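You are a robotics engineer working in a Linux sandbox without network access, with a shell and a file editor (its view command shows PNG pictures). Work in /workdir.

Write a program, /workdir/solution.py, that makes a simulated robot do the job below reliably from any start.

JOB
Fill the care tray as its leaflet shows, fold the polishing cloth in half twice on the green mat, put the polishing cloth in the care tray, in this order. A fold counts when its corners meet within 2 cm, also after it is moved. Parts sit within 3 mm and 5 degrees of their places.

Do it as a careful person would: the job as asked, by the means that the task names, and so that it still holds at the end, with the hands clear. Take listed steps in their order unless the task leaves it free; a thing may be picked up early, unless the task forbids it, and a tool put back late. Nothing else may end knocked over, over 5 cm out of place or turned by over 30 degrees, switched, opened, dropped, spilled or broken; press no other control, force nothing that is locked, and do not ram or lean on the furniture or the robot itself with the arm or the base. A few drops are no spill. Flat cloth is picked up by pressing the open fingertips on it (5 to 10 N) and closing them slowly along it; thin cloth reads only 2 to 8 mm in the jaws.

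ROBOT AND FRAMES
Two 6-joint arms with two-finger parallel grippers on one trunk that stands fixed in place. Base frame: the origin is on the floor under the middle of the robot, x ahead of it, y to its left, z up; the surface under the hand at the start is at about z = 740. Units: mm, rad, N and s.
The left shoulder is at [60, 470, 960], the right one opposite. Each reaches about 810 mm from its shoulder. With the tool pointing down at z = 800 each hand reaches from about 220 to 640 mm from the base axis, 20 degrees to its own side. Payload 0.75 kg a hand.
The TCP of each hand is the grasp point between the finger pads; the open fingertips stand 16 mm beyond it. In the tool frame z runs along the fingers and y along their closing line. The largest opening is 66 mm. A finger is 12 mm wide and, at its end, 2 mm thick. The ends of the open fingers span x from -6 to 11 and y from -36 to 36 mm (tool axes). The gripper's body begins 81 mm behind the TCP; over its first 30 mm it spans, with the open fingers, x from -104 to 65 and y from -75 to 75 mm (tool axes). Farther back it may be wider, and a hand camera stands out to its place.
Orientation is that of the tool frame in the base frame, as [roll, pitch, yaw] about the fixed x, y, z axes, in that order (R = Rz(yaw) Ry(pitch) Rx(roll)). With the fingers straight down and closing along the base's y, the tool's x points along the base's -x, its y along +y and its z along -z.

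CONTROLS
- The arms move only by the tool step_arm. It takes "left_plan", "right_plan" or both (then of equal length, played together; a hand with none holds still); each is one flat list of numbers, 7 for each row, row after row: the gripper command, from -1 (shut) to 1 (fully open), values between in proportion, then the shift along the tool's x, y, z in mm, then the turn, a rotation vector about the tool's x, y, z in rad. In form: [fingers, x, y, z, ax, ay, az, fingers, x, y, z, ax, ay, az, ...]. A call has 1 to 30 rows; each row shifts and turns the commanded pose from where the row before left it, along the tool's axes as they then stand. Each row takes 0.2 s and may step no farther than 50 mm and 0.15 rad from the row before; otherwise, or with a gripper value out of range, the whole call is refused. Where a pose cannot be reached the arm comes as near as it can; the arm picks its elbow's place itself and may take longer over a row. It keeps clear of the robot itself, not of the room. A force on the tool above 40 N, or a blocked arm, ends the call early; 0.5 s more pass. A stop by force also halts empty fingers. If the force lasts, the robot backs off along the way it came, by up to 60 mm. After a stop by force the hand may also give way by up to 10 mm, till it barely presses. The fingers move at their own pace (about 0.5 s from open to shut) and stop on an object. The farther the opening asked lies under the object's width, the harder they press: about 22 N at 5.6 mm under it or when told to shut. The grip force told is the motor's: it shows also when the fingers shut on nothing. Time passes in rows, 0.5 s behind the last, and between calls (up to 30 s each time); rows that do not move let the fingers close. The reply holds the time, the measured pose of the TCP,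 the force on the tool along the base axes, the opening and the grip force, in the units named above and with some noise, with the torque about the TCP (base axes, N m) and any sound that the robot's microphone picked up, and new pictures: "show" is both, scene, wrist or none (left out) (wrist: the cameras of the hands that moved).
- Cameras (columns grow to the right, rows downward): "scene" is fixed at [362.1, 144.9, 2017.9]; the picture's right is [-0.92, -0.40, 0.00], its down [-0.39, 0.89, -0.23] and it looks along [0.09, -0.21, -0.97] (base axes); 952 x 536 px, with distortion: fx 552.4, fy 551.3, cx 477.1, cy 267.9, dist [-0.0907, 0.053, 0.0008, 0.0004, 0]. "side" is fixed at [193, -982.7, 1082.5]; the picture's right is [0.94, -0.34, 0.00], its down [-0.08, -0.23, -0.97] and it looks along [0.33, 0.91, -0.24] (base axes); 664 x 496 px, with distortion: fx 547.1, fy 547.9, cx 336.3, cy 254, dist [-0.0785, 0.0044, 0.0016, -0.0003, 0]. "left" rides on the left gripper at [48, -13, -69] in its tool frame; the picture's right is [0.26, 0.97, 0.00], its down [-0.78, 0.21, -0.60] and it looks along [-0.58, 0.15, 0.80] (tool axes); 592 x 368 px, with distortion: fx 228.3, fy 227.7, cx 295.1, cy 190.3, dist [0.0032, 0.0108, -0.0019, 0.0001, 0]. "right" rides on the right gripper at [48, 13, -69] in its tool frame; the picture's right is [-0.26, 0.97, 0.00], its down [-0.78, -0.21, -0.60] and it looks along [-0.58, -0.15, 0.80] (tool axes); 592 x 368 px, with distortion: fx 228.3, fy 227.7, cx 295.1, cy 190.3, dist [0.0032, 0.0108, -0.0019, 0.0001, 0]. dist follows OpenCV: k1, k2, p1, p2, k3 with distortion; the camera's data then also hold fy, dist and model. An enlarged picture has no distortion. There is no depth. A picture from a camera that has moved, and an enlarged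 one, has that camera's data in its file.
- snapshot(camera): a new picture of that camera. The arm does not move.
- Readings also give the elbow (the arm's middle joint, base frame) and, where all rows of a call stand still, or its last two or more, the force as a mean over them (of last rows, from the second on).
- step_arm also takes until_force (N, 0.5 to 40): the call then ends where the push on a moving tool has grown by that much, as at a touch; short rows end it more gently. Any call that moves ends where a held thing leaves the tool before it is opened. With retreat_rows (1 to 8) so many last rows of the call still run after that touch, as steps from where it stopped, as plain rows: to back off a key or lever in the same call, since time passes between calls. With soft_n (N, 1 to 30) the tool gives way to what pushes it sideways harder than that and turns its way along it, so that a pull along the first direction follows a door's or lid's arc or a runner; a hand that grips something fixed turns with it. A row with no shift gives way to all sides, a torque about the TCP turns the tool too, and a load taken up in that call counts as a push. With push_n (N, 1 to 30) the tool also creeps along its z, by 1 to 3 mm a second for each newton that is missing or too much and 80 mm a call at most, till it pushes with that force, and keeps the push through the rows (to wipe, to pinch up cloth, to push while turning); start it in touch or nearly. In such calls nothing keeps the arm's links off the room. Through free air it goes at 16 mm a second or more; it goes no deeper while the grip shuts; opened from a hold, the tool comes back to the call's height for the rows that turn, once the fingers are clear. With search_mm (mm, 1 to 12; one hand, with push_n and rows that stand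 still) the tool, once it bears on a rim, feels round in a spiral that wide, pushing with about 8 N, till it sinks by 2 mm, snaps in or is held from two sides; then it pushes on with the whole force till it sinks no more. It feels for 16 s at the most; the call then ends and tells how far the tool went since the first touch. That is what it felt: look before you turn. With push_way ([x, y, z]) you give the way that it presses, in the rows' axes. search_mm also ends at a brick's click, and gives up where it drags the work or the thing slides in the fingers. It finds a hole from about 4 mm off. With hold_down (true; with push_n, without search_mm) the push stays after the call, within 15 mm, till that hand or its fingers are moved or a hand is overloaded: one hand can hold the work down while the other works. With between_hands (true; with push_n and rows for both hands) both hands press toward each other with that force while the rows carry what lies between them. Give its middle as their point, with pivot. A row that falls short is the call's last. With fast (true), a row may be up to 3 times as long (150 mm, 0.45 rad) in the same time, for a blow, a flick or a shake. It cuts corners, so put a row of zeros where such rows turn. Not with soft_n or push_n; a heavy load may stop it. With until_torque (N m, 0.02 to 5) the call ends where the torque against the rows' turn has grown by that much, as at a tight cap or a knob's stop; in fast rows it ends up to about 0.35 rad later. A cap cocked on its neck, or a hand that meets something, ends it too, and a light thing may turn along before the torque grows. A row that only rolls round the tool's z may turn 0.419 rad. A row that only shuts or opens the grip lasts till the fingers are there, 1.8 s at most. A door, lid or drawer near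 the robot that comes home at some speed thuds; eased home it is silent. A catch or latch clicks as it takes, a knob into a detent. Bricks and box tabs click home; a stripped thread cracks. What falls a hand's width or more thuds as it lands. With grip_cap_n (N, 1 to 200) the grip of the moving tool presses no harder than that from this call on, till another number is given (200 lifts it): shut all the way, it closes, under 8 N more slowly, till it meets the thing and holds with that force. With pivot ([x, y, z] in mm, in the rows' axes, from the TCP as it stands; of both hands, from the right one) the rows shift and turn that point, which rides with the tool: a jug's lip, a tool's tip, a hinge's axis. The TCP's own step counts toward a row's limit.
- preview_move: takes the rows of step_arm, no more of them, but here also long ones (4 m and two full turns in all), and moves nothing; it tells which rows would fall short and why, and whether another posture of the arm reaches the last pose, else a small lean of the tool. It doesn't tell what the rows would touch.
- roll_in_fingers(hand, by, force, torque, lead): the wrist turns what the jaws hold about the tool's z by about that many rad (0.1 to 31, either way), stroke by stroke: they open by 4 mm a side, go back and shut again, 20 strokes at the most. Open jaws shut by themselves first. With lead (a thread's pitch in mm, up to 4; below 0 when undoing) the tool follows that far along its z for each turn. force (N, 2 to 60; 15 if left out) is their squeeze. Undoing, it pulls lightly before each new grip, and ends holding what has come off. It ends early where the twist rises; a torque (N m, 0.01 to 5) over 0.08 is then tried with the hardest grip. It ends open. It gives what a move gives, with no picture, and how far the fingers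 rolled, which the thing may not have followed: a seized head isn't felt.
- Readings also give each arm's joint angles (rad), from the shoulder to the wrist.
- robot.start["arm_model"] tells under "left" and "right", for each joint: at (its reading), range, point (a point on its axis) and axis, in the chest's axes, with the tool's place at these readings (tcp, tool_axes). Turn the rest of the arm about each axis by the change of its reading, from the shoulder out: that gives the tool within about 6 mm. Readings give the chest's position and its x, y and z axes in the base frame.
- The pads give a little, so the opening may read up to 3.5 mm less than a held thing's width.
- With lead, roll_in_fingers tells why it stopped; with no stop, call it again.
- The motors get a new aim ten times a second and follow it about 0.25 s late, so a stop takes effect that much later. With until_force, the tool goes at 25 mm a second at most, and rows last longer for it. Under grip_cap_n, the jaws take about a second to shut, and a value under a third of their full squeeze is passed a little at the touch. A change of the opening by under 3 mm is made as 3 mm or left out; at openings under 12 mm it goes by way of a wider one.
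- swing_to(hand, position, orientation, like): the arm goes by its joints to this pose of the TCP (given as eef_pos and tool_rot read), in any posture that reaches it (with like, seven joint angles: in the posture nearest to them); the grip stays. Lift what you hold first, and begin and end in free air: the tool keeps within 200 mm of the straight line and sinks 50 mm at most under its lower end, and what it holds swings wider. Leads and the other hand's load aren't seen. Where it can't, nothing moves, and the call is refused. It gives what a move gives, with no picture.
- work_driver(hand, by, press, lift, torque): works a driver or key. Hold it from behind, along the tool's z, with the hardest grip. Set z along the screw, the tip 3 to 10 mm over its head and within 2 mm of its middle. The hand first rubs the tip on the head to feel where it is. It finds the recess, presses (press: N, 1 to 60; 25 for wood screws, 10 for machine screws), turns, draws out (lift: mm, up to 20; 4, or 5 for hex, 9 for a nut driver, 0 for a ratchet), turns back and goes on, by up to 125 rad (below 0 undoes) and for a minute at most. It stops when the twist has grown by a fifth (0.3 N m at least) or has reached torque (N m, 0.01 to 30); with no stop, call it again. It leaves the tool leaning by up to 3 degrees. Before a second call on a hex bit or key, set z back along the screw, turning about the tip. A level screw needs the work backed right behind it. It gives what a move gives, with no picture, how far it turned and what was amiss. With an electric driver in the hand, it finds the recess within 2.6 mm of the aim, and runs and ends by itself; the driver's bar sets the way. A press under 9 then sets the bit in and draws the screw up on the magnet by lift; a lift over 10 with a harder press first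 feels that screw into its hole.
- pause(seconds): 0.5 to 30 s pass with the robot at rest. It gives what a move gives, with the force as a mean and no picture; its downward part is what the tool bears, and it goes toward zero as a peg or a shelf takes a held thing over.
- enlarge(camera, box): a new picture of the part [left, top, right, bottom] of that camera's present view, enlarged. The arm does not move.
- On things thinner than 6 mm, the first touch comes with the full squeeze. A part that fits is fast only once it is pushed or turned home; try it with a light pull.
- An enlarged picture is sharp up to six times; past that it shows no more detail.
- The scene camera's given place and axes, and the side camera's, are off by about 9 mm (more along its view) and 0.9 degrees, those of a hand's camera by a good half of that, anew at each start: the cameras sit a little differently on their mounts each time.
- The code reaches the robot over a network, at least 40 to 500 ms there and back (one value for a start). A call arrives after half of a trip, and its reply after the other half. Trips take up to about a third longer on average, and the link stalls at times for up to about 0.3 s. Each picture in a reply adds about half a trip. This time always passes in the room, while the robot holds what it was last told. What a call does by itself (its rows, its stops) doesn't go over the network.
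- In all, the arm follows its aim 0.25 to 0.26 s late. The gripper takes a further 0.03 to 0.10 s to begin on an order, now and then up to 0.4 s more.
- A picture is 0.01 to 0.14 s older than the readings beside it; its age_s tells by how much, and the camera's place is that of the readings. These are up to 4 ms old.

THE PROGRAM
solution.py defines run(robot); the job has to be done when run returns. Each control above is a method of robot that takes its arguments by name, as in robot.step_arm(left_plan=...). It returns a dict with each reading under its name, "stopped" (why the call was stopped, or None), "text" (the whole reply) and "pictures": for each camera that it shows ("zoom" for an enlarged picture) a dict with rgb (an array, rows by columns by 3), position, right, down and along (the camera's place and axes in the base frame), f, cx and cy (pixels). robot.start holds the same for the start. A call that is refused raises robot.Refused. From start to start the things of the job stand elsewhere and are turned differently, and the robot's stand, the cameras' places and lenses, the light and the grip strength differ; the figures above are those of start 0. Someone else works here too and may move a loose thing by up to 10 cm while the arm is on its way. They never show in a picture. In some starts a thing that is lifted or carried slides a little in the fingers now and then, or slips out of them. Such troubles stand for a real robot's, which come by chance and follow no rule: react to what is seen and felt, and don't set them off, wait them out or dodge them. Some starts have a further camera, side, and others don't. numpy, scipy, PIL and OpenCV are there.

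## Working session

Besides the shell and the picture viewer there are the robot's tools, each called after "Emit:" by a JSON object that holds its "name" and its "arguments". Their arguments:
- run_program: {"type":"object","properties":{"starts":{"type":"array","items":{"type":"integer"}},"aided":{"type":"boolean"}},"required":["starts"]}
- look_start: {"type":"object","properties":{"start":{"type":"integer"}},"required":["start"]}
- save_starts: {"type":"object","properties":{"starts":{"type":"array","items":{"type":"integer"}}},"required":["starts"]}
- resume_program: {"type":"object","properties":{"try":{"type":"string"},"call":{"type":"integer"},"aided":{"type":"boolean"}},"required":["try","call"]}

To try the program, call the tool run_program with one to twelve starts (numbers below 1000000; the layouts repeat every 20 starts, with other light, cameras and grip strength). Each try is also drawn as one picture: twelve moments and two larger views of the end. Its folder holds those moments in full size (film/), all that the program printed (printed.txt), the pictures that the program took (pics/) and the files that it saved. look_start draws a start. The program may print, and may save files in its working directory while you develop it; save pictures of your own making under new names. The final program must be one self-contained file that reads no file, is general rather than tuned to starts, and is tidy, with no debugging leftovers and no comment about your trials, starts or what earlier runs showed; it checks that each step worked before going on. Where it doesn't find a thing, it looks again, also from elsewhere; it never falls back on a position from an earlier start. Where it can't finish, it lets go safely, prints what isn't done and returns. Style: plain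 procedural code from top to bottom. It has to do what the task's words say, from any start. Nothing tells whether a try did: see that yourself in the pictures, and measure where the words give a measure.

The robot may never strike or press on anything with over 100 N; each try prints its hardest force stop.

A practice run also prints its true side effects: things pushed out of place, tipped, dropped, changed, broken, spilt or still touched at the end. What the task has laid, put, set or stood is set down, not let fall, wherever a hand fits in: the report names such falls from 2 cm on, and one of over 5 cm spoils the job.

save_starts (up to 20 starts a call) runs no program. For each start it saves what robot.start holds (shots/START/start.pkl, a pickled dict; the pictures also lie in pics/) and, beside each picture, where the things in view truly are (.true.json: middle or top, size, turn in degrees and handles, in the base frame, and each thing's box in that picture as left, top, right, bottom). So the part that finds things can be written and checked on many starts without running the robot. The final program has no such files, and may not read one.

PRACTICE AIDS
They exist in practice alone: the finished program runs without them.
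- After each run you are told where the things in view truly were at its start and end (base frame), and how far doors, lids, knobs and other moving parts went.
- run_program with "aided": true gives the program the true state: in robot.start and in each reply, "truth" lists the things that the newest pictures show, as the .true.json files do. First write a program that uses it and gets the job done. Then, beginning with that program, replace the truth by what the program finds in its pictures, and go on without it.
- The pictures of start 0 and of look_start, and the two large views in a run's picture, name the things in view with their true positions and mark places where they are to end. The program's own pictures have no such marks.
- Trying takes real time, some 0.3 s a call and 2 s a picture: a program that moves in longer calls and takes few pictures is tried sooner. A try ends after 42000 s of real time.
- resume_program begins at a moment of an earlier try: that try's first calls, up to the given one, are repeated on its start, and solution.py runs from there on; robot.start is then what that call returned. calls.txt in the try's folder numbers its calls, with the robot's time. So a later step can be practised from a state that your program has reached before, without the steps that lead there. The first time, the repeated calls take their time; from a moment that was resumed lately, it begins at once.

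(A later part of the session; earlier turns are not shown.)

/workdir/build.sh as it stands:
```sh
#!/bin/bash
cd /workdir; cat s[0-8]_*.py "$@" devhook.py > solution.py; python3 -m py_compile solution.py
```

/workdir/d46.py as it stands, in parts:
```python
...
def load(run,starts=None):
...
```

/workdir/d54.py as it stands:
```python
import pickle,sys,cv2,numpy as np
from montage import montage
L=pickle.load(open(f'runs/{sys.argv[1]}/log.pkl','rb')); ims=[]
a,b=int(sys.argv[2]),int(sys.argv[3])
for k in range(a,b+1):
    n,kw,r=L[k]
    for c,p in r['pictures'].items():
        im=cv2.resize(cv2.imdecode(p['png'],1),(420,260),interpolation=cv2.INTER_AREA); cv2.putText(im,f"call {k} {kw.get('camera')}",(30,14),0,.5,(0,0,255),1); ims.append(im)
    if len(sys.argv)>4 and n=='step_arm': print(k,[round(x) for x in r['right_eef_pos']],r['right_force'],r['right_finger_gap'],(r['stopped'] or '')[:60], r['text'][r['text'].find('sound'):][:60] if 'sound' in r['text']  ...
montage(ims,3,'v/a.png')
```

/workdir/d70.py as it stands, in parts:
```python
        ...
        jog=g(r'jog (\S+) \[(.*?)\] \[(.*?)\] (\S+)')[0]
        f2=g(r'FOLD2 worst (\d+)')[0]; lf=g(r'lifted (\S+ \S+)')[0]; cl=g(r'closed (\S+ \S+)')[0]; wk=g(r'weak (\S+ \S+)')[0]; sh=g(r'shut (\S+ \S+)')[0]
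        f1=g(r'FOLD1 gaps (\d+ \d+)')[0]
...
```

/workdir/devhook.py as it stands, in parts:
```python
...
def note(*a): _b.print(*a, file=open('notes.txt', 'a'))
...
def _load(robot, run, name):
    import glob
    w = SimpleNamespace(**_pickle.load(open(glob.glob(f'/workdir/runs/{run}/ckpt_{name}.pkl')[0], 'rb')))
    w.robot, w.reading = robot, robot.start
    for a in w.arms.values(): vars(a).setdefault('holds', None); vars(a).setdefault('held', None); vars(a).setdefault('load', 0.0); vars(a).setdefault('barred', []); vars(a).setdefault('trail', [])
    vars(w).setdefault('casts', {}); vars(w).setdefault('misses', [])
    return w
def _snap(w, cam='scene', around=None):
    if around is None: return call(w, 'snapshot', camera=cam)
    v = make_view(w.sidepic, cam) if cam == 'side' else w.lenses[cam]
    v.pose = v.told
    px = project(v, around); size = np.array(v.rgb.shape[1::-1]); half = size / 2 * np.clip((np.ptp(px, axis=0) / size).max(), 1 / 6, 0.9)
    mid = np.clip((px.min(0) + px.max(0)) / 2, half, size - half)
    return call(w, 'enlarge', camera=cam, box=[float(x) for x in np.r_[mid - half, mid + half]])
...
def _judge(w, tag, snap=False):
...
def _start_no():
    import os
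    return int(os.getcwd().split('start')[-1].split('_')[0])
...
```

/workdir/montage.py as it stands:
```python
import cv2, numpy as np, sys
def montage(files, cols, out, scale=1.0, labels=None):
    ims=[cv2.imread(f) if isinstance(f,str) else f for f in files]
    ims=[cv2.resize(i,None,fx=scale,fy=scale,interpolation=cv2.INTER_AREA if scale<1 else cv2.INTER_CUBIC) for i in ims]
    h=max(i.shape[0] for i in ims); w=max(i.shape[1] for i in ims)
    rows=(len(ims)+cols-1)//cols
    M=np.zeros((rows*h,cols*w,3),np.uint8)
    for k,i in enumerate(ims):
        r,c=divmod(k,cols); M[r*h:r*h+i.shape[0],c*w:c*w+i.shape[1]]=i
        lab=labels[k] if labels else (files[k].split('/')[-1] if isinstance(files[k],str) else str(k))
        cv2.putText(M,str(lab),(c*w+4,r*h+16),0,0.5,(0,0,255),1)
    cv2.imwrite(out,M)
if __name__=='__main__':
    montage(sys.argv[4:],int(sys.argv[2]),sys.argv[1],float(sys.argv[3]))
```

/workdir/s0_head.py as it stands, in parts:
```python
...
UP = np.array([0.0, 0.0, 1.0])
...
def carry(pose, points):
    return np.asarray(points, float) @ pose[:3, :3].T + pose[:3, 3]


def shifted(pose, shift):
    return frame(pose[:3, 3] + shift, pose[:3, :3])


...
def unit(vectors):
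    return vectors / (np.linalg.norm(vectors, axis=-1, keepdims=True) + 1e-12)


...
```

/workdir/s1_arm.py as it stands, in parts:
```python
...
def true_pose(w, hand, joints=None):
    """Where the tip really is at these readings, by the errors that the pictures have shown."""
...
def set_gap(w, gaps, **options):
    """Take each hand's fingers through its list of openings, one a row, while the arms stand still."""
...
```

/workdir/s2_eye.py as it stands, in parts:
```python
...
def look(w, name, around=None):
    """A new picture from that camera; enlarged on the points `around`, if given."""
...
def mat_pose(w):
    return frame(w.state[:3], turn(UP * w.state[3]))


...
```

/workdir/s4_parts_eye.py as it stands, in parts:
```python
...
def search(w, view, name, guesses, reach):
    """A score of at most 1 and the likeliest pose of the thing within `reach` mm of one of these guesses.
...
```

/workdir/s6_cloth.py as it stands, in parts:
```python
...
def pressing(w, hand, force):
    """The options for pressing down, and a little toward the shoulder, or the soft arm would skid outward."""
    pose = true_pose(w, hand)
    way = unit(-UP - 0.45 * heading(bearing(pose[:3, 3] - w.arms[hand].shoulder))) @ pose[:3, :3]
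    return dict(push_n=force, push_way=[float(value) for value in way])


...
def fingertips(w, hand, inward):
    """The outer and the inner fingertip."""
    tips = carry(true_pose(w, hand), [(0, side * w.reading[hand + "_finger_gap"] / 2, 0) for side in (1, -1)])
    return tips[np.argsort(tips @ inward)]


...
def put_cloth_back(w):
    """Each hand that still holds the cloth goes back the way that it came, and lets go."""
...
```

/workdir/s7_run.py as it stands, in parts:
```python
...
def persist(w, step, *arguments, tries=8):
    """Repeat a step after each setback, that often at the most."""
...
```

```bash
cd /workdir; cat > q23.py <<'EOF'
def run(robot):
    w = _load(robot, f'098_start{_start_no()}', 'step10'); hand = 'left'; arm = w.arms[hand]
    L = _pickle.load(open(f'/workdir/runs/098_start{_start_no()}/log.pkl', 'rb')); p = dict(L[0][2]['pictures']['side']); p['rgb'] = cv2.imdecode(p['png'], 1); w.sidepic = p; del L
    w.robot.start.setdefault('truth', [])
    arm.gap, arm.load = 0.0, 2.6
    arm.trail = [shifted(true_pose(w, hand), [0, 4, -15]), true_pose(w, hand)]
    def shots():
        look(w, hand, carry(true_pose(w, hand), [(x, y, z) for x in (-40, 40) for y in (-50, 50) for z in (0, 15)])); _judge(w, 'FOLD1')
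        p = true_pose(w, hand)[:3, 3]; _snap(w, 'scene', np.array([[p[0] + x, p[1] + y, 745] for x in (-90, 90) for y in (-90, 50)])); _judge(w, 'FOLD1')
    shots()
    put_cloth_back(w)
    shots()
    persist(w, change_cloth, fold_second, "folded once", "folded twice")
    persist(w, square_cloth)
    persist(w, change_cloth, stow_cloth, "folded twice", "in the tray")
EOF
./build.sh q23.py; grep -n "^321\|^ *321" runs/098_start414/calls.txt | cut -c1-200; head -3 runs/098_start414/calls.txt | cut -c1-200
```

```text
321:321 627.2 s step_arm
1 3.7 s step_arm
2 3.8 s snapshot
3 4.0 s snapshot
```

Emit:
{"name": "resume_program", "arguments": {"try": "098_start414", "call": 321, "aided": true}}

```text
start 414: the program ran to its end; ended at 775 s after 75 calls; force stops 0; side effects: none; picture: runs/099_start414/film.png
truly, at the start (base frame, mm): polish tin middle [573.0, 430.0, 758.0], turned -13.0 degrees; oil bottle middle [645.0, 304.0, 784.0], turned -62.0 degrees; wax brush middle [319.0, 343.0, 781.0], turned 25.0 degrees; beech touch up pen middle [500.0, 270.0, 792.0], turned -90.0 degrees; white touch up pen middle [500.0, 350.0, 792.0], turned -90.0 degrees; beech filler stick middle [429.0, 344.0, 770.0], turned -62.0 degrees; white filler stick middle [434.0, 264.0, 770.0], turned -61.0 degrees; polishing cloth middle [485.0, 64.0, 744.0], its own corners [[332.0, 191.0, 743.0], [351.0, -87.0, 743.0], [636.0, -53.0, 743.0], [621.0, 202.0, 743.0]], 94% lying open; green mat top [470.0, 35.0, 742.0], turned -90.0 degrees; care tray top [526.0, -270.0, 744.0], turned -90.0 degrees; care tray middle [470.0, -270.0, 755.0], turned -90.0 degrees
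truly, at the end (base frame, mm): polish tin middle [348.0, -203.0, 764.0], turned -80.0 degrees; oil bottle middle [397.0, -249.0, 790.0], turned -131.0 degrees; wax brush middle [333.0, -264.0, 787.0], turned -29.0 degrees; beech touch up pen middle [401.0, -305.0, 794.0], turned -131.0 degrees; white touch up pen middle [400.0, -350.0, 794.0], turned -128.0 degrees; beech filler stick middle [346.0, -305.0, 776.0], turned -89.0 degrees; white filler stick middle [346.0, -349.0, 776.0], turned -91.0 degrees; polishing cloth middle [525.0, -285.0, 749.0], its own corners [[592.0, -349.0, 750.0], [592.0, -346.0, 745.0], [592.0, -347.0, 747.0], [583.0, -365.0, 748.0]], 26% lying open; green mat top [470.0, 35.0, 742.0], turned -90.0 degrees; care tray top [527.0, -270.0, 744.0], turned -90.0 degrees; riser side middle [365.0, -580.0, 780.0], turned 90.0 degrees; riser divider middle [435.0, -580.0, 780.0], turned 90.0 degrees; riser side middle [505.0, -580.0, 780.0], turned 90.0 degrees; small drawer box middle [570.0, 630.0, 762.0], turned -90.0 degrees; care tray middle [471.0, -270.0, 755.0], turned -90.0 degrees
cpu 2.8
```

```bash
cd /workdir; cat runs/099_start414/notes.txt | cut -c1-170; python3 d54.py 099_start414 0 12
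```

```text
FOLD1 gaps 8 8 [8, -2, 0] [-3, -7, -1] top 774.0
FOLD1 gaps 9 8 [9, -2, 0] [-3, -7, -1] top 774.0
FOLD1 gaps 8 8 [6, -5, 0] [-3, -7, -1] top 762.0
FOLD1 gaps 8 8 [6, -5, 0] [-3, -7, -1] top 762.0
   cloth [[-161, 153], [-165, -130], [-27, -132], [-36, 154]] area 406
fold 2: left lean 0 tilt 0 pull 60 length 283
   outside 0
   land left [-3.2 -3.4]
   land left [0.5 3.2]
   land left [1.8 0.3]
   felt [-12.5  38.8] [3.4 2.4] 6.8
   jog 1.2 [ 2.6 38.1] [1.3 7.3] 16.6
   swept [29.1 31.7] [1.4 2.1] 11.7
   closed 2.7 27
   shut 2.6 27
   lifted 2.6 27
   cloth [[-173, 51], [-170, -76], [-36, -84], [-31, 51]] area 188
   pulled [-8. 52.  0.] yaw -90.8 taut 255.2
FOLD1 gaps 20 12 [19, -3, -5] [-4, -11, -1] top 776.0
   laid [ 2.  2. -0.] 2.6
   cloth [[-174, 66], [-172, -71], [-37, -78], [-32, 75]] area 213
FOLD2 worst 20 from FR: NR [-4, -11, -1] NL [-4, 9, 3] FL [-8, -7, 4] top 770.0
   cloth [[-174, 66], [-172, -71], [-37, -78], [-32, 75]] area 213
   corner [[-4, 22], [-4, 2], [0, 13], [-8, 6]]
   layers [-5.25 18.8 ] 4.5 overhang -3.0 shift [  0. -11.] apart 19.5
   drawn [  0. -11.] [ -3.6 -10.8  -3.3] z 7.8
   cloth [[-173, 66], [-176, -73], [-44, -87], [-30, 62]] area 209
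FOLD2 sq1 worst 21 from FR: NR [-3, -5, -1] NL [-8, -2, 5] FL [-12, -16, 6] top 765.0
   corner [[-8, 14], [-3, 11], [0, 16], [-12, 0]]
   layers [-0.25 12.05] 0 overhang -3.0 shift [ 0. -5.] apart 12.1
   cloth [[-173, 66], [-176, -73], [-44, -87], [-30, 62]] area 209
   tray [-0.07 -0.01  0.02]
carry: lean 0.0 overhang -3.0
   outside 0
   land right [0.  3.1]
   land right [ 1.1 -2.3]
   land right [-2.2  1.7]
   felt [-8.2 43.4] [2.7 3.8] 5.1
   jog 2.5 [ 4.7 42.6] [1.2 7.2] 8.0
   swept [32.4 36.1] [4.6 6. ] 9.0
   closed 3.9 27
   shut 3.7 27
   lifted 3.7 27
   tray [ 0.01 -0.01 -0.01]
   over 3.7
   cloth [[-18, -253], [-15, -388], [111, -400], [124, -246]] area 209
BAY worst 21 from FR: NR [0, 1, -2] NL [0, -2, 3] FL [-9, -18, 1] top 764.0
   hull in bay [[-76.0, 55.0], [-71.0, -81.0], [58.0, -94.0], [65.0, 62.0]]
```

View /workdir/v/a.png

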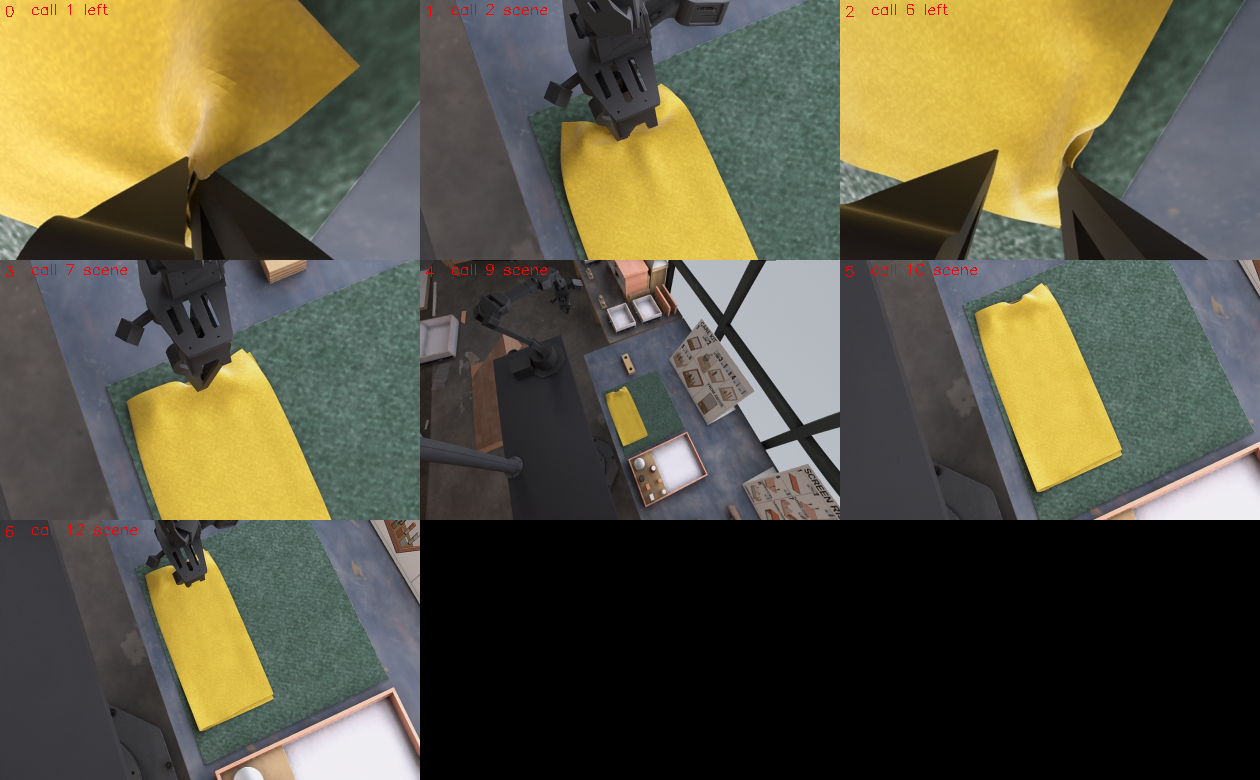

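```bash
cd /workdir; python3 - <<'EOF'
import pickle,cv2,numpy as np
L=pickle.load(open('runs/099_start414/log.pkl','rb'))
a=[cv2.imdecode(L[k][2]['pictures']['zoom']['png'],1) for k in (1,6)]
print(a[0].shape)
g=lambda im:(255*(im/255.)**0.7).astype(np.uint8)
cv2.imwrite('v/a.png',np.hstack([cv2.resize(g(x),None,fx=760/x.shape[1],fy=760/x.shape[1]) for x in a]))
EOF
```

```text
(373, 592, 3)
```

View /workdir/v/a.png

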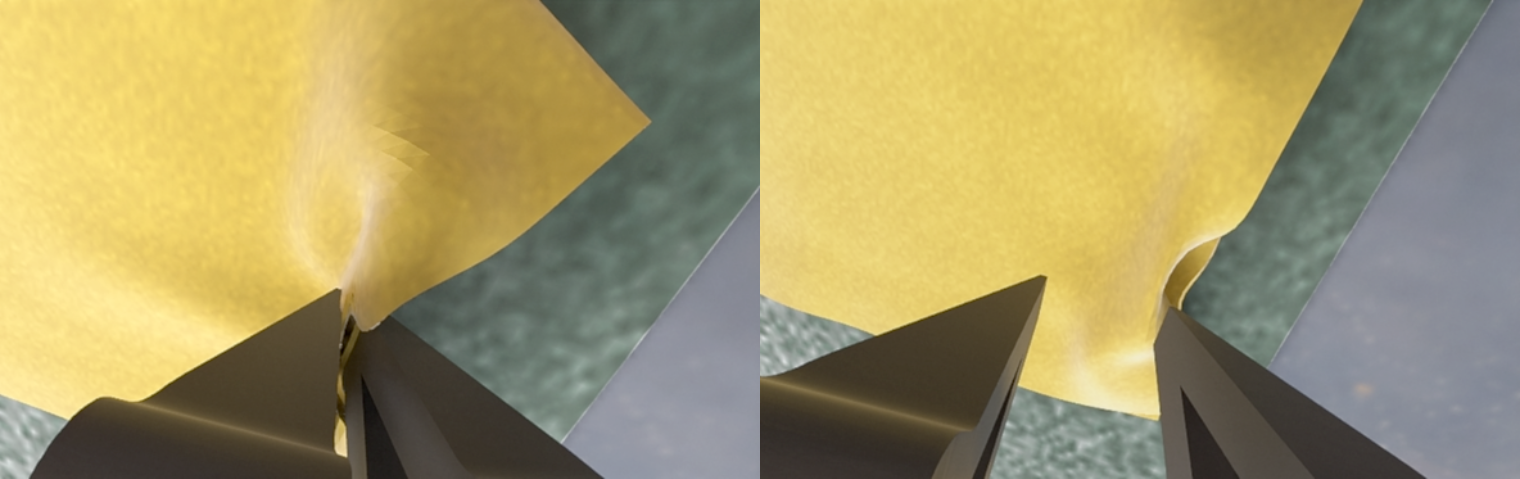

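```bash
cd /workdir; cat >> devhook.py <<'EOF'

class _Hybrid:
    """Replays the logged replies of calls first+1..last, then hands over to the robot."""
    def __init__(s, robot, run, first, last):
        L = _pickle.load(open(f'/workdir/runs/{run}/log.pkl', 'rb')); s._r, s.Refused, s.log = robot, robot.Refused, robot.log
        un = lambda r: dict(r, pictures={c: dict(p, rgb=cv2.imdecode(p['png'], 1)[:, :, ::-1]) for c, p in r['pictures'].items()})
        s.todo = [(n, un(r)) for n, _, r in L[first + 1:last + 1]]; s.start = dict(un(L[first][2]), truth=L[0][2].get('truth', []))
    def __getattr__(s, name):
        def f(**kw):
            if s.todo:
                n, r = s.todo.pop(0); assert n == name, (n, name); return r
            return getattr(s._r, name)(**kw)
        return f
def _hybrid(robot, run, step):
    import re as _re
    w = _load(robot, run, step); L = _pickle.load(open(f'/workdir/runs/{run}/log.pkl', 'rb'))
    last = min(range(w.calls0, len(L)), key=lambda k: abs(L[k][2].get('time_s', -1e9) - robot.start['time_s'])); note('hybrid', w.calls0, last)
    w.robot = _Hybrid(robot, run, w.calls0, last); w.reading = next(L[k][2] for k in range(w.calls0, 0, -1) if 'left_eef_pos' in L[k][2])
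    return w
EOF
cat > q24.py <<'EOF'
def _shots(w, hand):
    look(w, hand, carry(true_pose(w, hand), [(x, y, z) for x in (-40, 40) for y in (-50, 50) for z in (0, 15)])); _judge(w, 'FOLD1', True)
def shut_on_cloth(w, hand, thinnest, thickest, force, old=shut_on_cloth):
    if thinnest > 3: return old(w, hand, thinnest, thickest, force)
    arm = w.arms[hand]
    set_gap(w, {hand: [0] * 5}, **pressing(w, hand, force))
    note('   weak', w.reading[hand + "_finger_gap"], w.reading[hand + "_finger_force"])
    _shots(w, hand)
    arm.load, arm.trail = w.reading[hand + "_finger_gap"], [true_pose(w, hand)]
    return True
def scoop(w, hand, *a, old=scoop):
    old(w, hand, *a); _shots(w, hand)
def run(robot):
    w = _hybrid(robot, f'098_start{_start_no()}', 'step10')
    persist(w, change_cloth, fold_second, "folded once", "folded twice")
EOF
./build.sh q24.py
```

```text
(no output)
```

Emit:
{"name": "resume_program", "arguments": {"try": "098_start414", "call": 319, "aided": true}}

```text
start 414: the program ran to its end; ended at 649 s after 13 calls; force stops 0; side effects: none; picture: runs/100_start414/film.png
truly, at the start (base frame, mm): polish tin middle [573.0, 430.0, 758.0], turned -13.0 degrees; oil bottle middle [645.0, 304.0, 784.0], turned -62.0 degrees; wax brush middle [319.0, 343.0, 781.0], turned 25.0 degrees; beech touch up pen middle [500.0, 270.0, 792.0], turned -90.0 degrees; white touch up pen middle [500.0, 350.0, 792.0], turned -90.0 degrees; beech filler stick middle [429.0, 344.0, 770.0], turned -62.0 degrees; white filler stick middle [434.0, 264.0, 770.0], turned -61.0 degrees; polishing cloth middle [485.0, 64.0, 744.0], its own corners [[332.0, 191.0, 743.0], [351.0, -87.0, 743.0], [636.0, -53.0, 743.0], [621.0, 202.0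, 743.0]], 94% lying open; green mat top [470.0, 35.0, 742.0], turned -90.0 degrees; care tray top [526.0, -270.0, 744.0], turned -90.0 degrees; care tray middle [470.0, -270.0, 755.0], turned -90.0 degrees
truly, at the end (base frame, mm): polish tin middle [348.0, -203.0, 764.0], turned -80.0 degrees; oil bottle middle [397.0, -249.0, 790.0], turned -131.0 degrees; wax brush middle [333.0, -264.0, 787.0], turned -29.0 degrees; beech touch up pen middle [401.0, -305.0, 794.0], turned -131.0 degrees; white touch up pen middle [400.0, -350.0, 794.0], turned -128.0 degrees; beech filler stick middle [346.0, -305.0, 776.0], turned -89.0 degrees; white filler stick middle [346.0, -349.0, 776.0], turned -91.0 degrees; polishing cloth middle [380.0, 40.0, 747.0], its own corners [[450.0, -4.0, 752.0], [444.0, -42.0, 744.0], [454.0, -27.0, 745.0], [440.0, -29.0, 757.0]], 28% lying open; green mat top [470.0, 35.0, 742.0], turned -90.0 degrees; care tray top [527.0, -270.0, 744.0], turned -90.0 degrees; riser side middle [365.0, -580.0, 780.0], turned 90.0 degrees; riser divider middle [435.0, -580.0, 780.0], turned 90.0 degrees; riser side middle [505.0, -580.0, 780.0], turned 90.0 degrees; small drawer box middle [570.0, 630.0, 762.0], turned -90.0 degrees; care tray middle [471.0, -270.0, 755.0], turned -90.0 degrees
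cpu 0.9
```

Emit:
{"name": "resume_program", "arguments": {"try": "098_start413", "call": 347, "aided": true}}

```text
start 413: the program ran to its end; ended at 796 s after 13 calls; force stops 0; side effects: none; picture: runs/101_start413/film.png
truly, at the start (base frame, mm): polish tin middle [644.0, 268.0, 758.0], turned -165.0 degrees; oil bottle middle [691.0, 182.0, 784.0], turned -3.0 degrees; wax brush middle [467.0, 283.0, 781.0], turned -112.0 degrees; beech touch up pen middle [550.0, 220.0, 792.0], turned -90.0 degrees; white touch up pen middle [550.0, 300.0, 792.0], turned -90.0 degrees; beech filler stick middle [400.0, 352.0, 770.0], turned -49.0 degrees; white filler stick middle [613.0, 350.0, 770.0], turned -53.0 degrees; polishing cloth middle [528.0, -30.0, 744.0], its own corners [[375.0, 96.0, 743.0], [394.0, -181.0, 743.0], [679.0, -148.0, 743.0], [664.0, 108.0, 743.0]], 94% lying open; green mat top [520.0, -15.0, 742.0], turned -90.0 degrees; care tray top [576.0, -320.0, 744.0], turned -90.0 degrees; care tray middle [520.0, -320.0, 755.0], turned -90.0 degrees
truly, at the end (base frame, mm): polish tin middle [397.0, -255.0, 764.0], turned -147.0 degrees; oil bottle middle [445.0, -300.0, 790.0], turned -13.0 degrees; wax brush middle [381.0, -317.0, 787.0], turned 177.0 degrees; beech touch up pen middle [449.0, -356.0, 794.0], turned -135.0 degrees; white touch up pen middle [449.0, -402.0, 794.0], turned -147.0 degrees; beech filler stick middle [393.0, -357.0, 776.0], turned -89.0 degrees; white filler stick middle [394.0, -400.0, 776.0], turned -90.0 degrees; polishing cloth middle [429.0, 28.0, 747.0], its own corners [[486.0, -15.0, 753.0], [503.0, -49.0, 744.0], [508.0, -38.0, 745.0], [496.0, -33.0, 750.0]], 28%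 lying open; green mat top [520.0, -15.0, 742.0], turned -90.0 degrees; care tray top [574.0, -320.0, 744.0], turned -90.0 degrees; riser side middle [415.0, -630.0, 780.0], turned 90.0 degrees; riser divider middle [485.0, -630.0, 780.0], turned 90.0 degrees; riser side middle [555.0, -630.0, 780.0], turned 90.0 degrees; care tray middle [518.0, -321.0, 755.0], turned -90.0 degrees; small drawer box middle [620.0, 580.0, 762.0], turned -90.0 degrees
cpu 1.1
```

```bash
cd /workdir; cat runs/100_start414/notes.txt runs/101_start413/notes.txt | cut -c1-170; python3 - <<'EOF'
import pickle,cv2,numpy as np
g=lambda im:(255*(im/255.)**0.7).astype(np.uint8)
rows=[]
for d in ('100_start414','101_start413'):
    L=pickle.load(open(f'runs/{d}/log.pkl','rb'))
    a=[cv2.imdecode(r['pictures']['zoom']['png'],1) for n,kw,r in L if kw.get('camera')=='left']
    rows.append(np.hstack([cv2.resize(g(x),(700,440)) for x in a[:2]]))
cv2.imwrite('v/a.png',np.vstack(rows))
EOF
```

```text
hybrid 309 319
   cloth [[-170, 149], [-166, -137], [-26, -132], [-28, 155]] area 417
fold 2: left lean 0 tilt 0 pull 60 length 288
   outside 0
   land left [-0.8  0.8]
   felt [-13.   38.5] [3.5 2.7] 9.2
   jog 1.5 [ 1.  36.4] [1.2 7.1] 15.3
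   swept [23.5 29.8] [1.2 3. ] 10.4
   weak 6.5 7.0
FOLD1 gaps 15 5 [15, -1, -1] [-2, -5, -1] top 766.0
   lifted 2.9 27
FOLD1 gaps 19 8 [17, 8, -5] [-3, -7, -1] top 778.0
   cloth [[-162, 50], [-153, -79], [-27, -81], [-23, 50]] area 181
   pulled [ 6. 54.  0.] yaw -88.0 taut 261.0
FOLD1 gaps 19 18 [17, 5, -8] [-9, -15, -1] top 777.0
   laid [ 1.  3. -2.] 2.7
   cloth [[-165, 69], [-154, -77], [-26, -77], [-24, 80]] area 220
FOLD2 worst 39 from FR: NR [-10, -15, -1] NL [-4, 23, 7] FL [-14, -2, 12] top 771.0
hybrid 334 347
   cloth [[-173, 164], [-172, -123], [-30, -122], [-31, 164]] area 419
fold 2: left lean 0 tilt 12 pull 90 length 288
   outside 0
   land left [-2.3 -3.1]
   land left [1.7 0.6]
   felt [-13.   38.8] [3.7 2.9] 6.1
   jog 1.3 [ 1.  36.1] [1.7 7.6] 11.7
   swept [24.2 29.9] [1.9 3.5] 10.7
   weak 5.9 4.7
FOLD1 gaps 5 6 [-1, -5, 0] [-2, -6, -1] top 760.0
   lifted 2.6 30
FOLD1 gaps 5 7 [1, -5, -1] [-2, -7, -1] top 767.0
   cloth [[-167, 92], [-150, -42], [-19, -37], [-24, 91]] area 187
   pulled [16. 82.  0.] yaw -85.4 taut 259.1
FOLD1 gaps 8 13 [4, -7, -2] [-5, -12, -1] top 764.0
   laid [ 1.  3. -3.] 2.6
   cloth [[-167, 105], [-150, -40], [-18, -33], [-26, 119]] area 220
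FOLD2 worst 39 from FR: NR [-5, -11, -1] NL [-22, 23, 8] FL [-12, 5, 5] top 770.0
```

View /workdir/v/a.png

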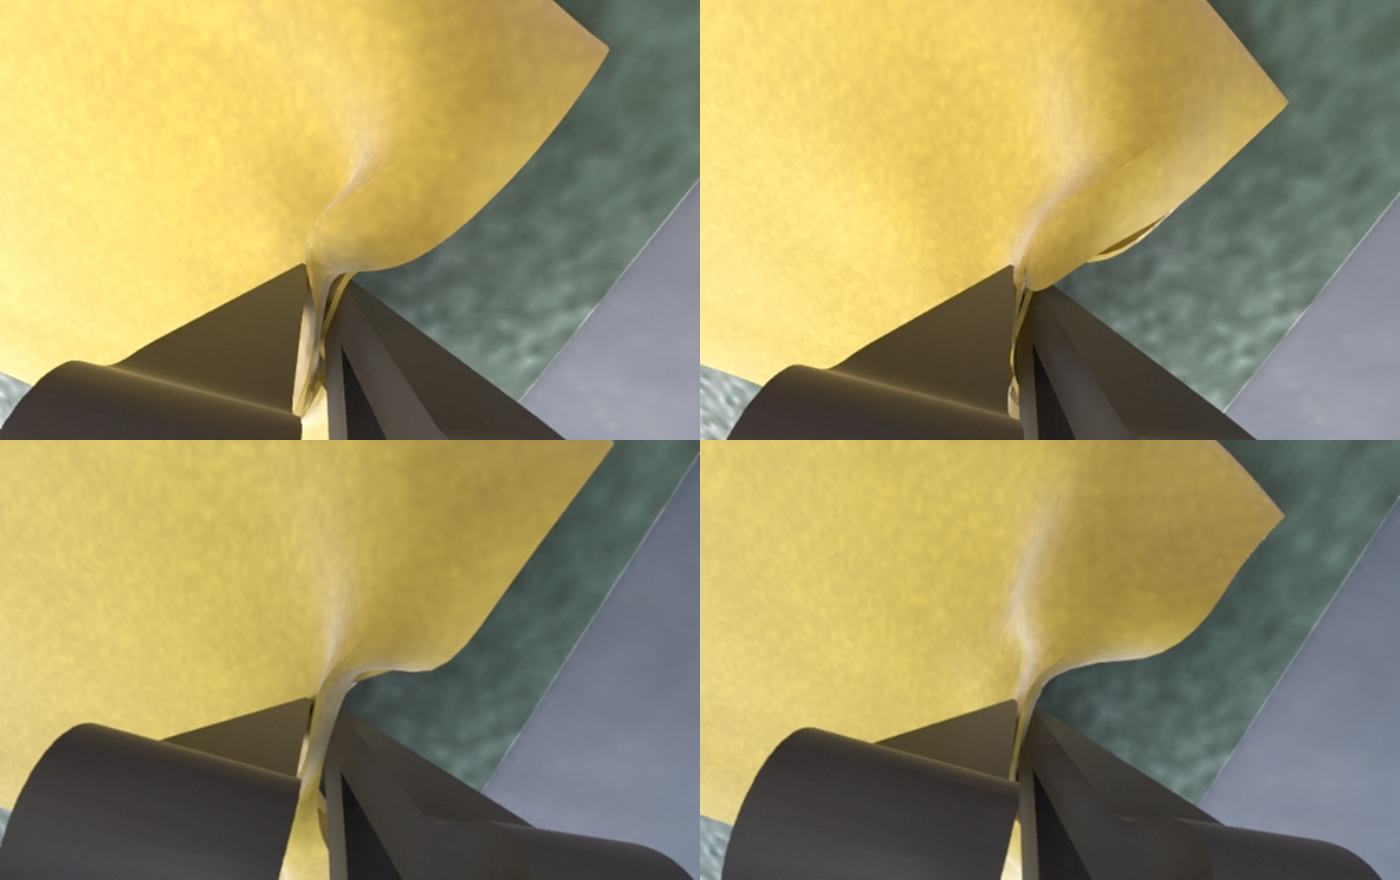

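```bash
cd /workdir; python3 - <<'EOF'
import pickle,numpy as np
for d,o,k0 in (('100_start414','098_start414',309),('101_start413','098_start413',334)):
    L=pickle.load(open(f'runs/{o}/log.pkl','rb'))
    cor=lambda r:[np.array(t['own_corners']) for t in r.get('truth',[]) if t['name']=='polishing cloth']
    C0=[cor(r)[0] for n,kw,r in L[k0:k0+5] if r['pictures'] and cor(r)][-1]; print(C0.tolist())
    for n,kw,r in pickle.load(open(f'runs/{d}/log.pkl','rb'))[1:]:
        if r['pictures'] and cor(r): print(kw.get('camera'),(cor(r)[0]-C0).round().tolist())
EOF
```

```text
[[442.0, 190.0, 743.0], [444.0, -97.0, 743.0], [445.0, -97.0, 745.0], [443.0, 191.0, 745.0]]
left [[-10.0, 0.0, 0.0], [0.0, 0.0, 1.0], [1.0, 5.0, 0.0], [-26.0, 0.0, -1.0]]
scene [[-10.0, 0.0, 0.0], [0.0, 0.0, 1.0], [1.0, 5.0, 0.0], [-26.0, 0.0, -1.0]]
left [[-17.0, -1.0, 6.0], [0.0, 0.0, 1.0], [2.0, 7.0, 0.0], [-35.0, -10.0, 9.0]]
scene [[-17.0, -1.0, 6.0], [0.0, 0.0, 1.0], [2.0, 7.0, 0.0], [-35.0, -10.0, 9.0]]
scene [[-16.0, 52.0, -1.0], [0.0, 52.0, 1.0], [8.0, 67.0, 0.0], [-34.0, 46.0, 5.0]]
scene [[8.0, -194.0, 9.0], [0.0, 55.0, 1.0], [9.0, 70.0, 0.0], [-3.0, -220.0, 12.0]]
scene [[8.0, -194.0, 9.0], [0.0, 55.0, 1.0], [9.0, 70.0, 0.0], [-3.0, -220.0, 12.0]]
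[[489.0, 149.0, 743.0], [490.0, -138.0, 743.0], [491.0, -136.0, 745.0], [490.0, 150.0, 745.0]]
left [[-20.0, -2.0, 0.0], [0.0, 1.0, 1.0], [1.0, 5.0, 0.0], [-20.0, 2.0, -2.0]]
scene [[-20.0, -2.0, 0.0], [0.0, 1.0, 1.0], [1.0, 5.0, 0.0], [-20.0, 2.0, -2.0]]
left [[-35.0, -5.0, 0.0], [0.0, 1.0, 1.0], [1.0, 6.0, 0.0], [-37.0, -1.0, -1.0]]
scene [[-35.0, -5.0, 0.0], [0.0, 1.0, 1.0], [1.0, 6.0, 0.0], [-37.0, -1.0, -1.0]]
scene [[-35.0, 81.0, -2.0], [12.0, 86.0, 1.0], [16.0, 96.0, 0.0], [-40.0, 87.0, -2.0]]
scene [[-3.0, -164.0, 10.0], [13.0, 89.0, 1.0], [17.0, 98.0, 0.0], [6.0, -183.0, 5.0]]
scene [[-3.0, -164.0, 10.0], [13.0, 89.0, 1.0], [17.0, 98.0, 0.0], [6.0, -183.0, 5.0]]
```

```bash
cd /workdir; cat > d71.py <<'EOF'
# geometry of each 2-layer scoop against the truth
import glob,re,sys,pickle,numpy as np
from types import SimpleNamespace
G={}; exec(''.join(open(f).read() for f in sorted(glob.glob('s[0-6]_*.py'))),G); globals().update(G)
rows=[]
for d in sorted(sum([glob.glob(f'runs/{r}_start*') for r in sys.argv[1:]],[])):
    try: t=open(d+'/notes.txt').read(); L=pickle.load(open(d+'/log.pkl','rb'))
    except: continue
    if 'fold 2:' not in t: continue
    ck=re.findall(r'checkpoint (\w+) after call (\d+)',t[:t.index('fold 2:')])
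    if not ck: continue
    w=SimpleNamespace(**pickle.load(open(f'{d}/ckpt_{ck[-1][0]}.pkl','rb'))); k0=int(ck[-1][1])
    if k0>=len(L): continue
    hand=re.search(r'fold 2: (\w+)',t)[1]
    ks=[k for k in range(k0,len(L)) if L[k][1].get('push_n')==9.0]
    if not ks: continue
    k=ks[0]; cor=lambda r:[np.array(x['own_corners']) for x in r.get('truth',[]) if x['name']=='polishing cloth']
    C=[cor(r)[0] for n,kw,r in L[k0-3:k] if r['pictures'] and cor(r)][-1]
    C=carry(mat_pose(w),C-w.true_mat+[0,0,2])
    inw=unit((C[2]-C[3])*[1,1,0]); al=np.cross(UP,inw)
    out=[]
    for j in (k-1,k):
        w.reading=L[j][2]; o,i=fingertips(w,hand,inw); P=true_pose(w,hand)
        out.append(f"x {(o-C[3])@al+72:5.1f} {(i-C[3])@al+72:5.1f} d {(o-C[0])@inw:5.1f} {(i-C[0])@inw:5.1f} F {np.round(np.array(w.reading[hand+'_force'])@np.c_[al,inw,UP]).astype(int)}")
    b=t[t.index('fold 2:'):]; lf=re.search(r'lifted (\S+)',b); f2=re.search(r'FOLD2 worst (\d+)',b)
    rows.append((float(lf[1]) if lf else 99,f"{d[5:8]}_{d[-3:]} {hand[0]} N-F {(C[0]-C[3])@al:4.1f} {(C[0]-C[3])@inw:4.1f} | {' | '.join(out)} | lean {np.degrees(np.arcsin(P[:3,2]@al)):.1f} l {lf and lf[1]} -> {f2 and f2[1]}"))
for _,r in sorted(rows): print(r)
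EOF
python3 d71.py 090 092 096 097 098
```

```text
098_413 l N-F -1.0  1.0 | x   0.5   0.5 d   0.7  35.8 F [-1 -2 12] | x   1.7   1.7 d  23.9  29.6 F [-1 -3 11] | lean 0.8 l 2.6 -> 32
090_202 l N-F -1.0  0.0 | x  -0.5  -0.2 d   1.5  39.8 F [-3 -6 15] | x   1.6   1.6 d  33.4  39.2 F [-2 -3 10] | lean 0.8 l 2.7 -> 22
098_414 l N-F -1.0  1.0 | x   1.3   1.5 d   2.5  37.9 F [-2 -3 15] | x   3.0   3.0 d  25.0  31.3 F [-1 -3 10] | lean 0.1 l 2.7 -> 42
092_206 l N-F -2.0 -1.0 | x  -0.6  -0.1 d  -1.4  37.2 F [-2 -4 12] | x  -1.5  -1.5 d  37.2  40.0 F [-1 -2 14] | lean 1.2 l 2.9 -> 25
090_209 l N-F -0.0  1.0 | x   2.2   2.2 d  -0.9  38.1 F [-1 -4 11] | x   2.6   2.5 d  33.4  36.2 F [-2 -6 18] | lean 0.4 l 3.0 -> 18
092_212 l N-F  0.0  0.0 | x   0.3   0.6 d  -2.5  35.6 F [ 0 -3  9] | x   1.0   1.0 d  30.8  34.7 F [ 0 -1  3] | lean 0.8 l 3.0 -> 29
096_406 l N-F -1.0  0.0 | x   2.1   2.2 d   3.0  41.1 F [ 1 -1  8] | x   1.7   1.7 d  31.6  34.5 F [-2 -3  9] | lean 0.3 l 3.0 -> 28
096_410 l N-F -2.0  1.0 | x   4.4   4.8 d   4.0  42.2 F [ 0 -2 10] | x   5.4   5.5 d  32.6  38.3 F [ 0 -2 11] | lean 1.7 l 3.0 -> 26
090_207 l N-F -2.0  0.0 | x   3.9   4.1 d   1.1  38.8 F [-3 -5  9] | x   5.7   5.7 d  36.2  39.1 F [-1 -2 13] | lean 1.4 l 3.1 -> 22
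096_400 r N-F -1.0  1.0 | x  -1.8  -1.9 d   7.4  45.7 F [ 0 -2  3] | x  -3.6  -3.5 d  37.1  41.1 F [ 1 -4 11] | lean 25.9 l 3.1 -> 24
092_209 l N-F  0.0  0.0 | x   2.2   2.6 d  -0.2  38.6 F [-3 -5 14] | x   4.3   4.5 d  24.7  34.3 F [-4 -7 12] | lean -0.1 l 4.1 -> 21
092_202 l N-F  0.0  1.0 | x  -0.3  -0.1 d  -0.3  37.6 F [ 1 -1  9] | x   1.4   1.5 d  29.0  34.8 F [-1 -2  9] | lean 0.6 l 4.2 -> 10
098_420 r N-F -3.0 -1.0 | x  -0.8  -1.0 d  -2.5  33.1 F [-2  3  5] | x  -2.0  -1.9 d  26.1  30.1 F [ 1 -7 13] | lean 25.8 l 4.2 -> 16
090_203 l N-F  1.0  3.0 | x  -0.6  -0.6 d   1.2  39.3 F [-6 -5 19] | x   1.3   1.3 d  29.4  34.0 F [-3 -5 17] | lean 6.4 l 4.4 -> 14
098_418 l N-F -2.0 -0.0 | x   0.6   0.9 d  -3.6  32.4 F [-1 -5 10] | x   2.2   2.2 d  26.2  30.5 F [-2 -7 17] | lean 0.0 l 4.4 -> 14
090_213 l N-F -1.0  1.0 | x  -1.9  -1.9 d   4.0  41.7 F [2 1 2] | x  -1.9  -1.9 d  25.7  33.1 F [-4 -4 12] | lean -0.4 l 4.5 -> 19
092_208 l N-F -0.0  2.0 | x   0.8   1.1 d   4.0  41.6 F [-1 -3 17] | x   0.5   0.5 d  25.7  31.9 F [-3 -6  9] | lean 0.3 l 4.6 -> 13
092_205 l N-F  0.0  1.0 | x   1.0   1.1 d   3.7  41.0 F [1 0 1] | x   1.3   1.4 d  24.8  31.4 F [-3 -4  7] | lean 0.6 l 4.7 -> 14
092_207 l N-F -1.0  1.0 | x   1.9   2.7 d   0.8  39.0 F [-2 -4 13] | x   5.3   5.4 d  29.8  36.0 F [-1 -2  8] | lean 0.4 l 4.8 -> 12
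096_402 l N-F -1.0 -2.0 | x   2.3   2.7 d   1.2  38.4 F [1 1 0] | x   3.3   3.4 d  23.9  29.9 F [-3 -5 14] | lean -0.0 l 4.8 -> 14
096_408 l N-F -1.0  2.0 | x   3.0   3.0 d   0.4  38.4 F [-3 -5 14] | x   3.3   3.2 d  18.3  32.5 F [-2 -2  1] | lean 0.7 l 4.8 -> 17
097_402 l N-F -2.0 -1.0 | x   0.9   1.0 d   1.4  37.0 F [-4 -7 15] | x   2.3   2.3 d  24.3  30.3 F [-3 -6 12] | lean 0.6 l 4.8 -> 14
097_407 l N-F -1.0 -0.0 | x   3.3   3.7 d  -1.4  34.8 F [-3 -5 14] | x   4.0   4.1 d  27.3  33.8 F [-1 -1 11] | lean 0.5 l 4.8 -> 17
098_412 l N-F  1.0  3.0 | x   4.0   4.6 d  -5.5  30.1 F [-3 -6 12] | x   5.4   5.4 d  22.4  27.2 F [ 0 -2  6] | lean 0.1 l 4.8 -> 13
098_417 l N-F -4.0  0.0 | x   2.7   3.3 d   1.6  37.2 F [-2 -2 12] | x   4.4   4.4 d  25.3  30.2 F [-1 -3 12] | lean 0.3 l 4.8 -> 14
098_430 l N-F  0.0  0.0 | x   2.5   2.8 d   3.6  38.8 F [-2 -4 14] | x   3.8   3.8 d  24.5  31.3 F [-3 -5 13] | lean 0.6 l 4.8 -> 14
092_211 l N-F -1.0  0.0 | x   1.2   1.0 d   3.3  41.6 F [-2 -3 11] | x   2.8   2.8 d  28.0  34.5 F [-2 -5 12] | lean 0.5 l 5.0 -> 10
096_401 l N-F  0.0 -1.0 | x   0.1   0.7 d  -0.7  37.8 F [ 0 -2 10] | x   1.4   1.5 d  24.4  30.7 F [-2 -7 12] | lean -0.1 l 5.0 -> 14
098_419 l N-F  0.0  0.0 | x   0.7   0.6 d   1.4  36.8 F [-2 -6 10] | x   1.3   1.3 d  24.5  30.9 F [-2 -4 12] | lean 0.3 l 5.1 -> 12
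090_208 l N-F -1.0 -0.0 | x   1.4   1.6 d   2.5  40.3 F [-2 -4 14] | x   2.2   2.3 d  31.5  36.6 F [1 0 1] | lean 0.3 l 5.3 -> 18
096_403 l N-F -1.0 -2.0 | x   3.6   3.7 d   6.3  44.3 F [-2 -3 16] | x   5.2   5.3 d  31.4  37.3 F [-1 -2  9] | lean 0.9 l 5.3 -> 15
098_415 l N-F -1.0 -1.0 | x   0.5   1.3 d  -1.8  34.0 F [-2 -4 10] | x   1.2   1.2 d  25.3  31.3 F [-1 -3 14] | lean 0.1 l 5.3 -> 13
092_213 l N-F  0.0  0.0 | x   1.9   2.3 d  -1.4  36.6 F [ 1 -1  8] | x   3.7   3.7 d  28.4  34.0 F [ 0 -3 11] | lean 1.0 l 5.4 -> 11
090_212 l N-F  1.0  1.0 | x  -0.5  -0.5 d   0.2  38.3 F [1 0 0] | x   1.4   1.5 d  23.7  31.0 F [-5 -7 13] | lean -0.0 l 5.8 -> 12
092_203 l N-F -2.0  1.0 | x  -0.1   0.2 d  -0.1  37.9 F [-3 -5 17] | x   2.3   2.4 d  27.6  34.2 F [-1 -4 11] | lean 6.2 l 6.0 -> 13
098_416 l N-F -1.0 -0.0 | x   1.8   2.1 d   1.5  37.2 F [-4 -7 13] | x   4.2   4.3 d  25.5  32.4 F [-3 -6 14] | lean 0.5 l 6.1 -> 16
096_405 l N-F  1.0  0.0 | x   3.1   3.6 d   4.2  42.6 F [-3 -5 16] | x   4.6   4.7 d  31.8  38.6 F [-1 -3 11] | lean 0.6 l 6.2 -> 11
098_425 l N-F  0.0  0.0 | x  -0.7  -0.2 d   4.5  40.4 F [-2 -3 15] | x   1.1   1.2 d  26.0  33.1 F [-2 -6 12] | lean 0.3 l 6.2 -> 9
090_211 l N-F -1.0  0.0 | x   0.8   0.7 d  -0.8  37.7 F [-1 -4 11] | x   2.1   2.0 d  32.4  39.1 F [-2 -4 14] | lean 0.5 l 6.3 -> 14
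096_409 l N-F -1.0  0.0 | x   3.5   3.8 d   0.9  39.1 F [-1 -4 12] | x   3.1   3.1 d  29.8  36.8 F [-1 -2 10] | lean 0.8 l 6.3 -> 16
090_205 l N-F  0.0  1.0 | x   1.2   1.3 d   2.6  40.6 F [-1 -2 10] | x   2.6   2.6 d  23.0  30.4 F [-6 -9 11] | lean -0.0 l 6.8 -> 12
098_421 l N-F  1.0 -1.0 | x   3.3   4.2 d  -6.9  29.8 F [-3 -5 11] | x   4.1   4.2 d  18.6  26.4 F [-2 -7 13] | lean -0.3 l 7.0 -> 17
096_404 l N-F  1.0  2.0 | x   0.2   0.3 d  -1.8  36.2 F [-1 -2 10] | x   0.1   0.1 d  25.3  32.6 F [-3 -3  9] | lean 0.2 l 7.1 -> 14
```

```bash
cd /workdir; ./build.sh q23.py
```

```text
(no output)
```

Emit:
{"name": "resume_program", "arguments": {"try": "098_start413", "call": 349, "aided": true}}

```text
start 413: the program ran to its end; ended at 960 s after 82 calls; force stops 0; side effects: none; picture: runs/102_start413/film.png
truly, at the start (base frame, mm): polish tin middle [644.0, 268.0, 758.0], turned -165.0 degrees; oil bottle middle [691.0, 182.0, 784.0], turned -3.0 degrees; wax brush middle [467.0, 283.0, 781.0], turned -112.0 degrees; beech touch up pen middle [550.0, 220.0, 792.0], turned -90.0 degrees; white touch up pen middle [550.0, 300.0, 792.0], turned -90.0 degrees; beech filler stick middle [400.0, 352.0, 770.0], turned -49.0 degrees; white filler stick middle [613.0, 350.0, 770.0], turned -53.0 degrees; polishing cloth middle [528.0, -30.0, 744.0], its own corners [[375.0, 96.0, 743.0], [394.0, -181.0, 743.0], [679.0, -148.0, 743.0], [664.0, 108.0, 743.0]], 94% lying open; green mat top [520.0, -15.0, 742.0], turned -90.0 degrees; care tray top [576.0, -320.0, 744.0], turned -90.0 degrees; care tray middle [520.0, -320.0, 755.0], turned -90.0 degrees
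truly, at the end (base frame, mm): polish tin middle [397.0, -255.0, 764.0], turned -147.0 degrees; oil bottle middle [445.0, -300.0, 790.0], turned -13.0 degrees; wax brush middle [381.0, -317.0, 787.0], turned 177.0 degrees; beech touch up pen middle [449.0, -356.0, 794.0], turned -135.0 degrees; white touch up pen middle [449.0, -402.0, 794.0], turned -147.0 degrees; beech filler stick middle [393.0, -357.0, 776.0], turned -89.0 degrees; white filler stick middle [394.0, -400.0, 776.0], turned -90.0 degrees; polishing cloth middle [568.0, -325.0, 749.0], its own corners [[644.0, -385.0, 752.0], [633.0, -386.0, 745.0], [638.0, -384.0, 746.0], [640.0, -395.0, 749.0]], 27% lying open; green mat top [520.0, -15.0, 742.0], turned -90.0 degrees; care tray top [574.0, -320.0, 744.0], turned -90.0 degrees; riser side middle [415.0, -630.0, 780.0], turned 90.0 degrees; riser divider middle [485.0, -630.0, 780.0], turned 90.0 degrees; riser side middle [555.0, -630.0, 780.0], turned 90.0 degrees; care tray middle [518.0, -321.0, 755.0], turned -90.0 degrees; small drawer box middle [620.0, 580.0, 762.0], turned -90.0 degrees
Trying again: the left hand did not get the cloth.
cpu 4.2
```

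```bash
cd /workdir; cat runs/102_start413/notes.txt | cut -c1-170; python3 d54.py 102_start413 0 32
```

```text
FOLD1 gaps 10 6 [-3, -3, -9] [-2, -6, -1] top 775.0
FOLD1 gaps 10 6 [-3, -4, -9] [-2, -6, -1] top 774.0
FOLD1 gaps 10 6 [-7, -7, 0] [-2, -6, -1] top 759.0
FOLD1 gaps 10 6 [-7, -7, 0] [-2, -6, -1] top 759.0
   cloth [[-167, 164], [-170, -121], [-31, -122], [-40, 169]] area 412
fold 2: left lean 0 tilt 12 pull 90 length 287
   outside 0
   land left [-1.9 -1.8]
   felt [-10.3  40.9] [3.4 2.9] 9.5
   jog 1.2 [ 4.1 39.2] [1.7 7.7] 14.1
   swept [23.9 32.5] [1.8 4. ] 11.4
   closed 8.9 26
   shut 8.6 25
SETBACK the left hand did not get the cloth 20
   cloth [[-169, 163], [-170, -121], [-31, -122], [-40, 169]] area 414
fold 2: left lean 0 tilt 12 pull 90 length 288
   outside 0
   land left [-1.  -1.4]
   felt [-10.1  41.1] [3.5 2.9] 14.7
   jog 1.2 [-1.9 34.7] [1.7 7.2] 12.0
   swept [22.7 31.6] [1.6 4. ] 13.6
   closed 9.2 30
   weak 9.2 30.2
   shut 8.2 27
   lifted 7.9 27
   cloth [[-178, 92], [-172, -37], [-37, -41], [-35, 91]] area 188
   pulled [-5. 83.  0.] yaw -89.4 taut 260.1
FOLD1 gaps 10 10 [4, -9, -2] [-3, -9, -1] top 767.0
   laid [ 0.  0. -0.] 7.9
   cloth [[-177, 107], [-174, -35], [-37, -39], [-33, 113]] area 217
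FOLD2 worst 29 from FR: NR [-3, -8, -1] NL [-14, 18, 4] FL [-10, 0, 5] top 768.0
   cloth [[-177, 107], [-174, -35], [-37, -39], [-33, 113]] area 217
   corner [[-14, 27], [-3, 1], [0, 9], [-10, 9]]
   layers [-14.5   27.05] 11.0 overhang -1.0 shift [  8. -18.] apart 30.7
   drawn [  8. -18.] [ -1.9 -12.4 -10.4] z 14.9
   drawn [  8. -18.] [ 19.2 -28.2  -9.6] z 14.9
   cloth [[-176, 101], [-172, -39], [-32, -39], [-32, 103]] area 208
FOLD2 sq1 worst 14 from FR: NR [-7, -3, -2] NL [-3, 8, 5] FL [-4, -4, 4] top 763.0
   corner [[-3, 13], [-7, 2], [0, 5], [-4, 1]]
   layers [-2.25 12.05] 0 overhang -1.0 shift [ 0. -5.] apart 12.3
   cloth [[-176, 101], [-172, -39], [-32, -39], [-32, 103]] area 208
   tray [ 0.04 -0.06 -0.02]
carry: lean 0.0 overhang -1.0
   outside 0
   land right [-2.8  3.3]
   land right [0.  1.1]
   felt [-8.7 42.7] [2.7 3.7] 6.4
   jog 3.2 [ 2.5 41. ] [0.6 6.2] 14.2
   !! 70 stopped in row 7 (right hand): the held thing left the tool; the commanded pose is now the measured one
   !! 71 stopped in row 11 (right hand): the held thing left the tool; the commanded pose is now the measured one
   swept [18.7 30.5] [5.4 8.5] 0.7
   closed 12.2 0
   shut 4.0 30
   lifted 3.6 30
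   tray [ 0.03  0.01 -0.03]
   over 3.6
   cloth [[-30, -250], [-13, -389], [120, -380], [116, -239]] area 208
BAY worst 13 from FR: NR [-5, -2, -1] NL [6, -1, 6] FL [2, -11, 3] top 768.0
   hull in bay [[-85.0, 58.0], [-70.0, -81.0], [66.0, -74.0], [57.0, 70.0]]
```

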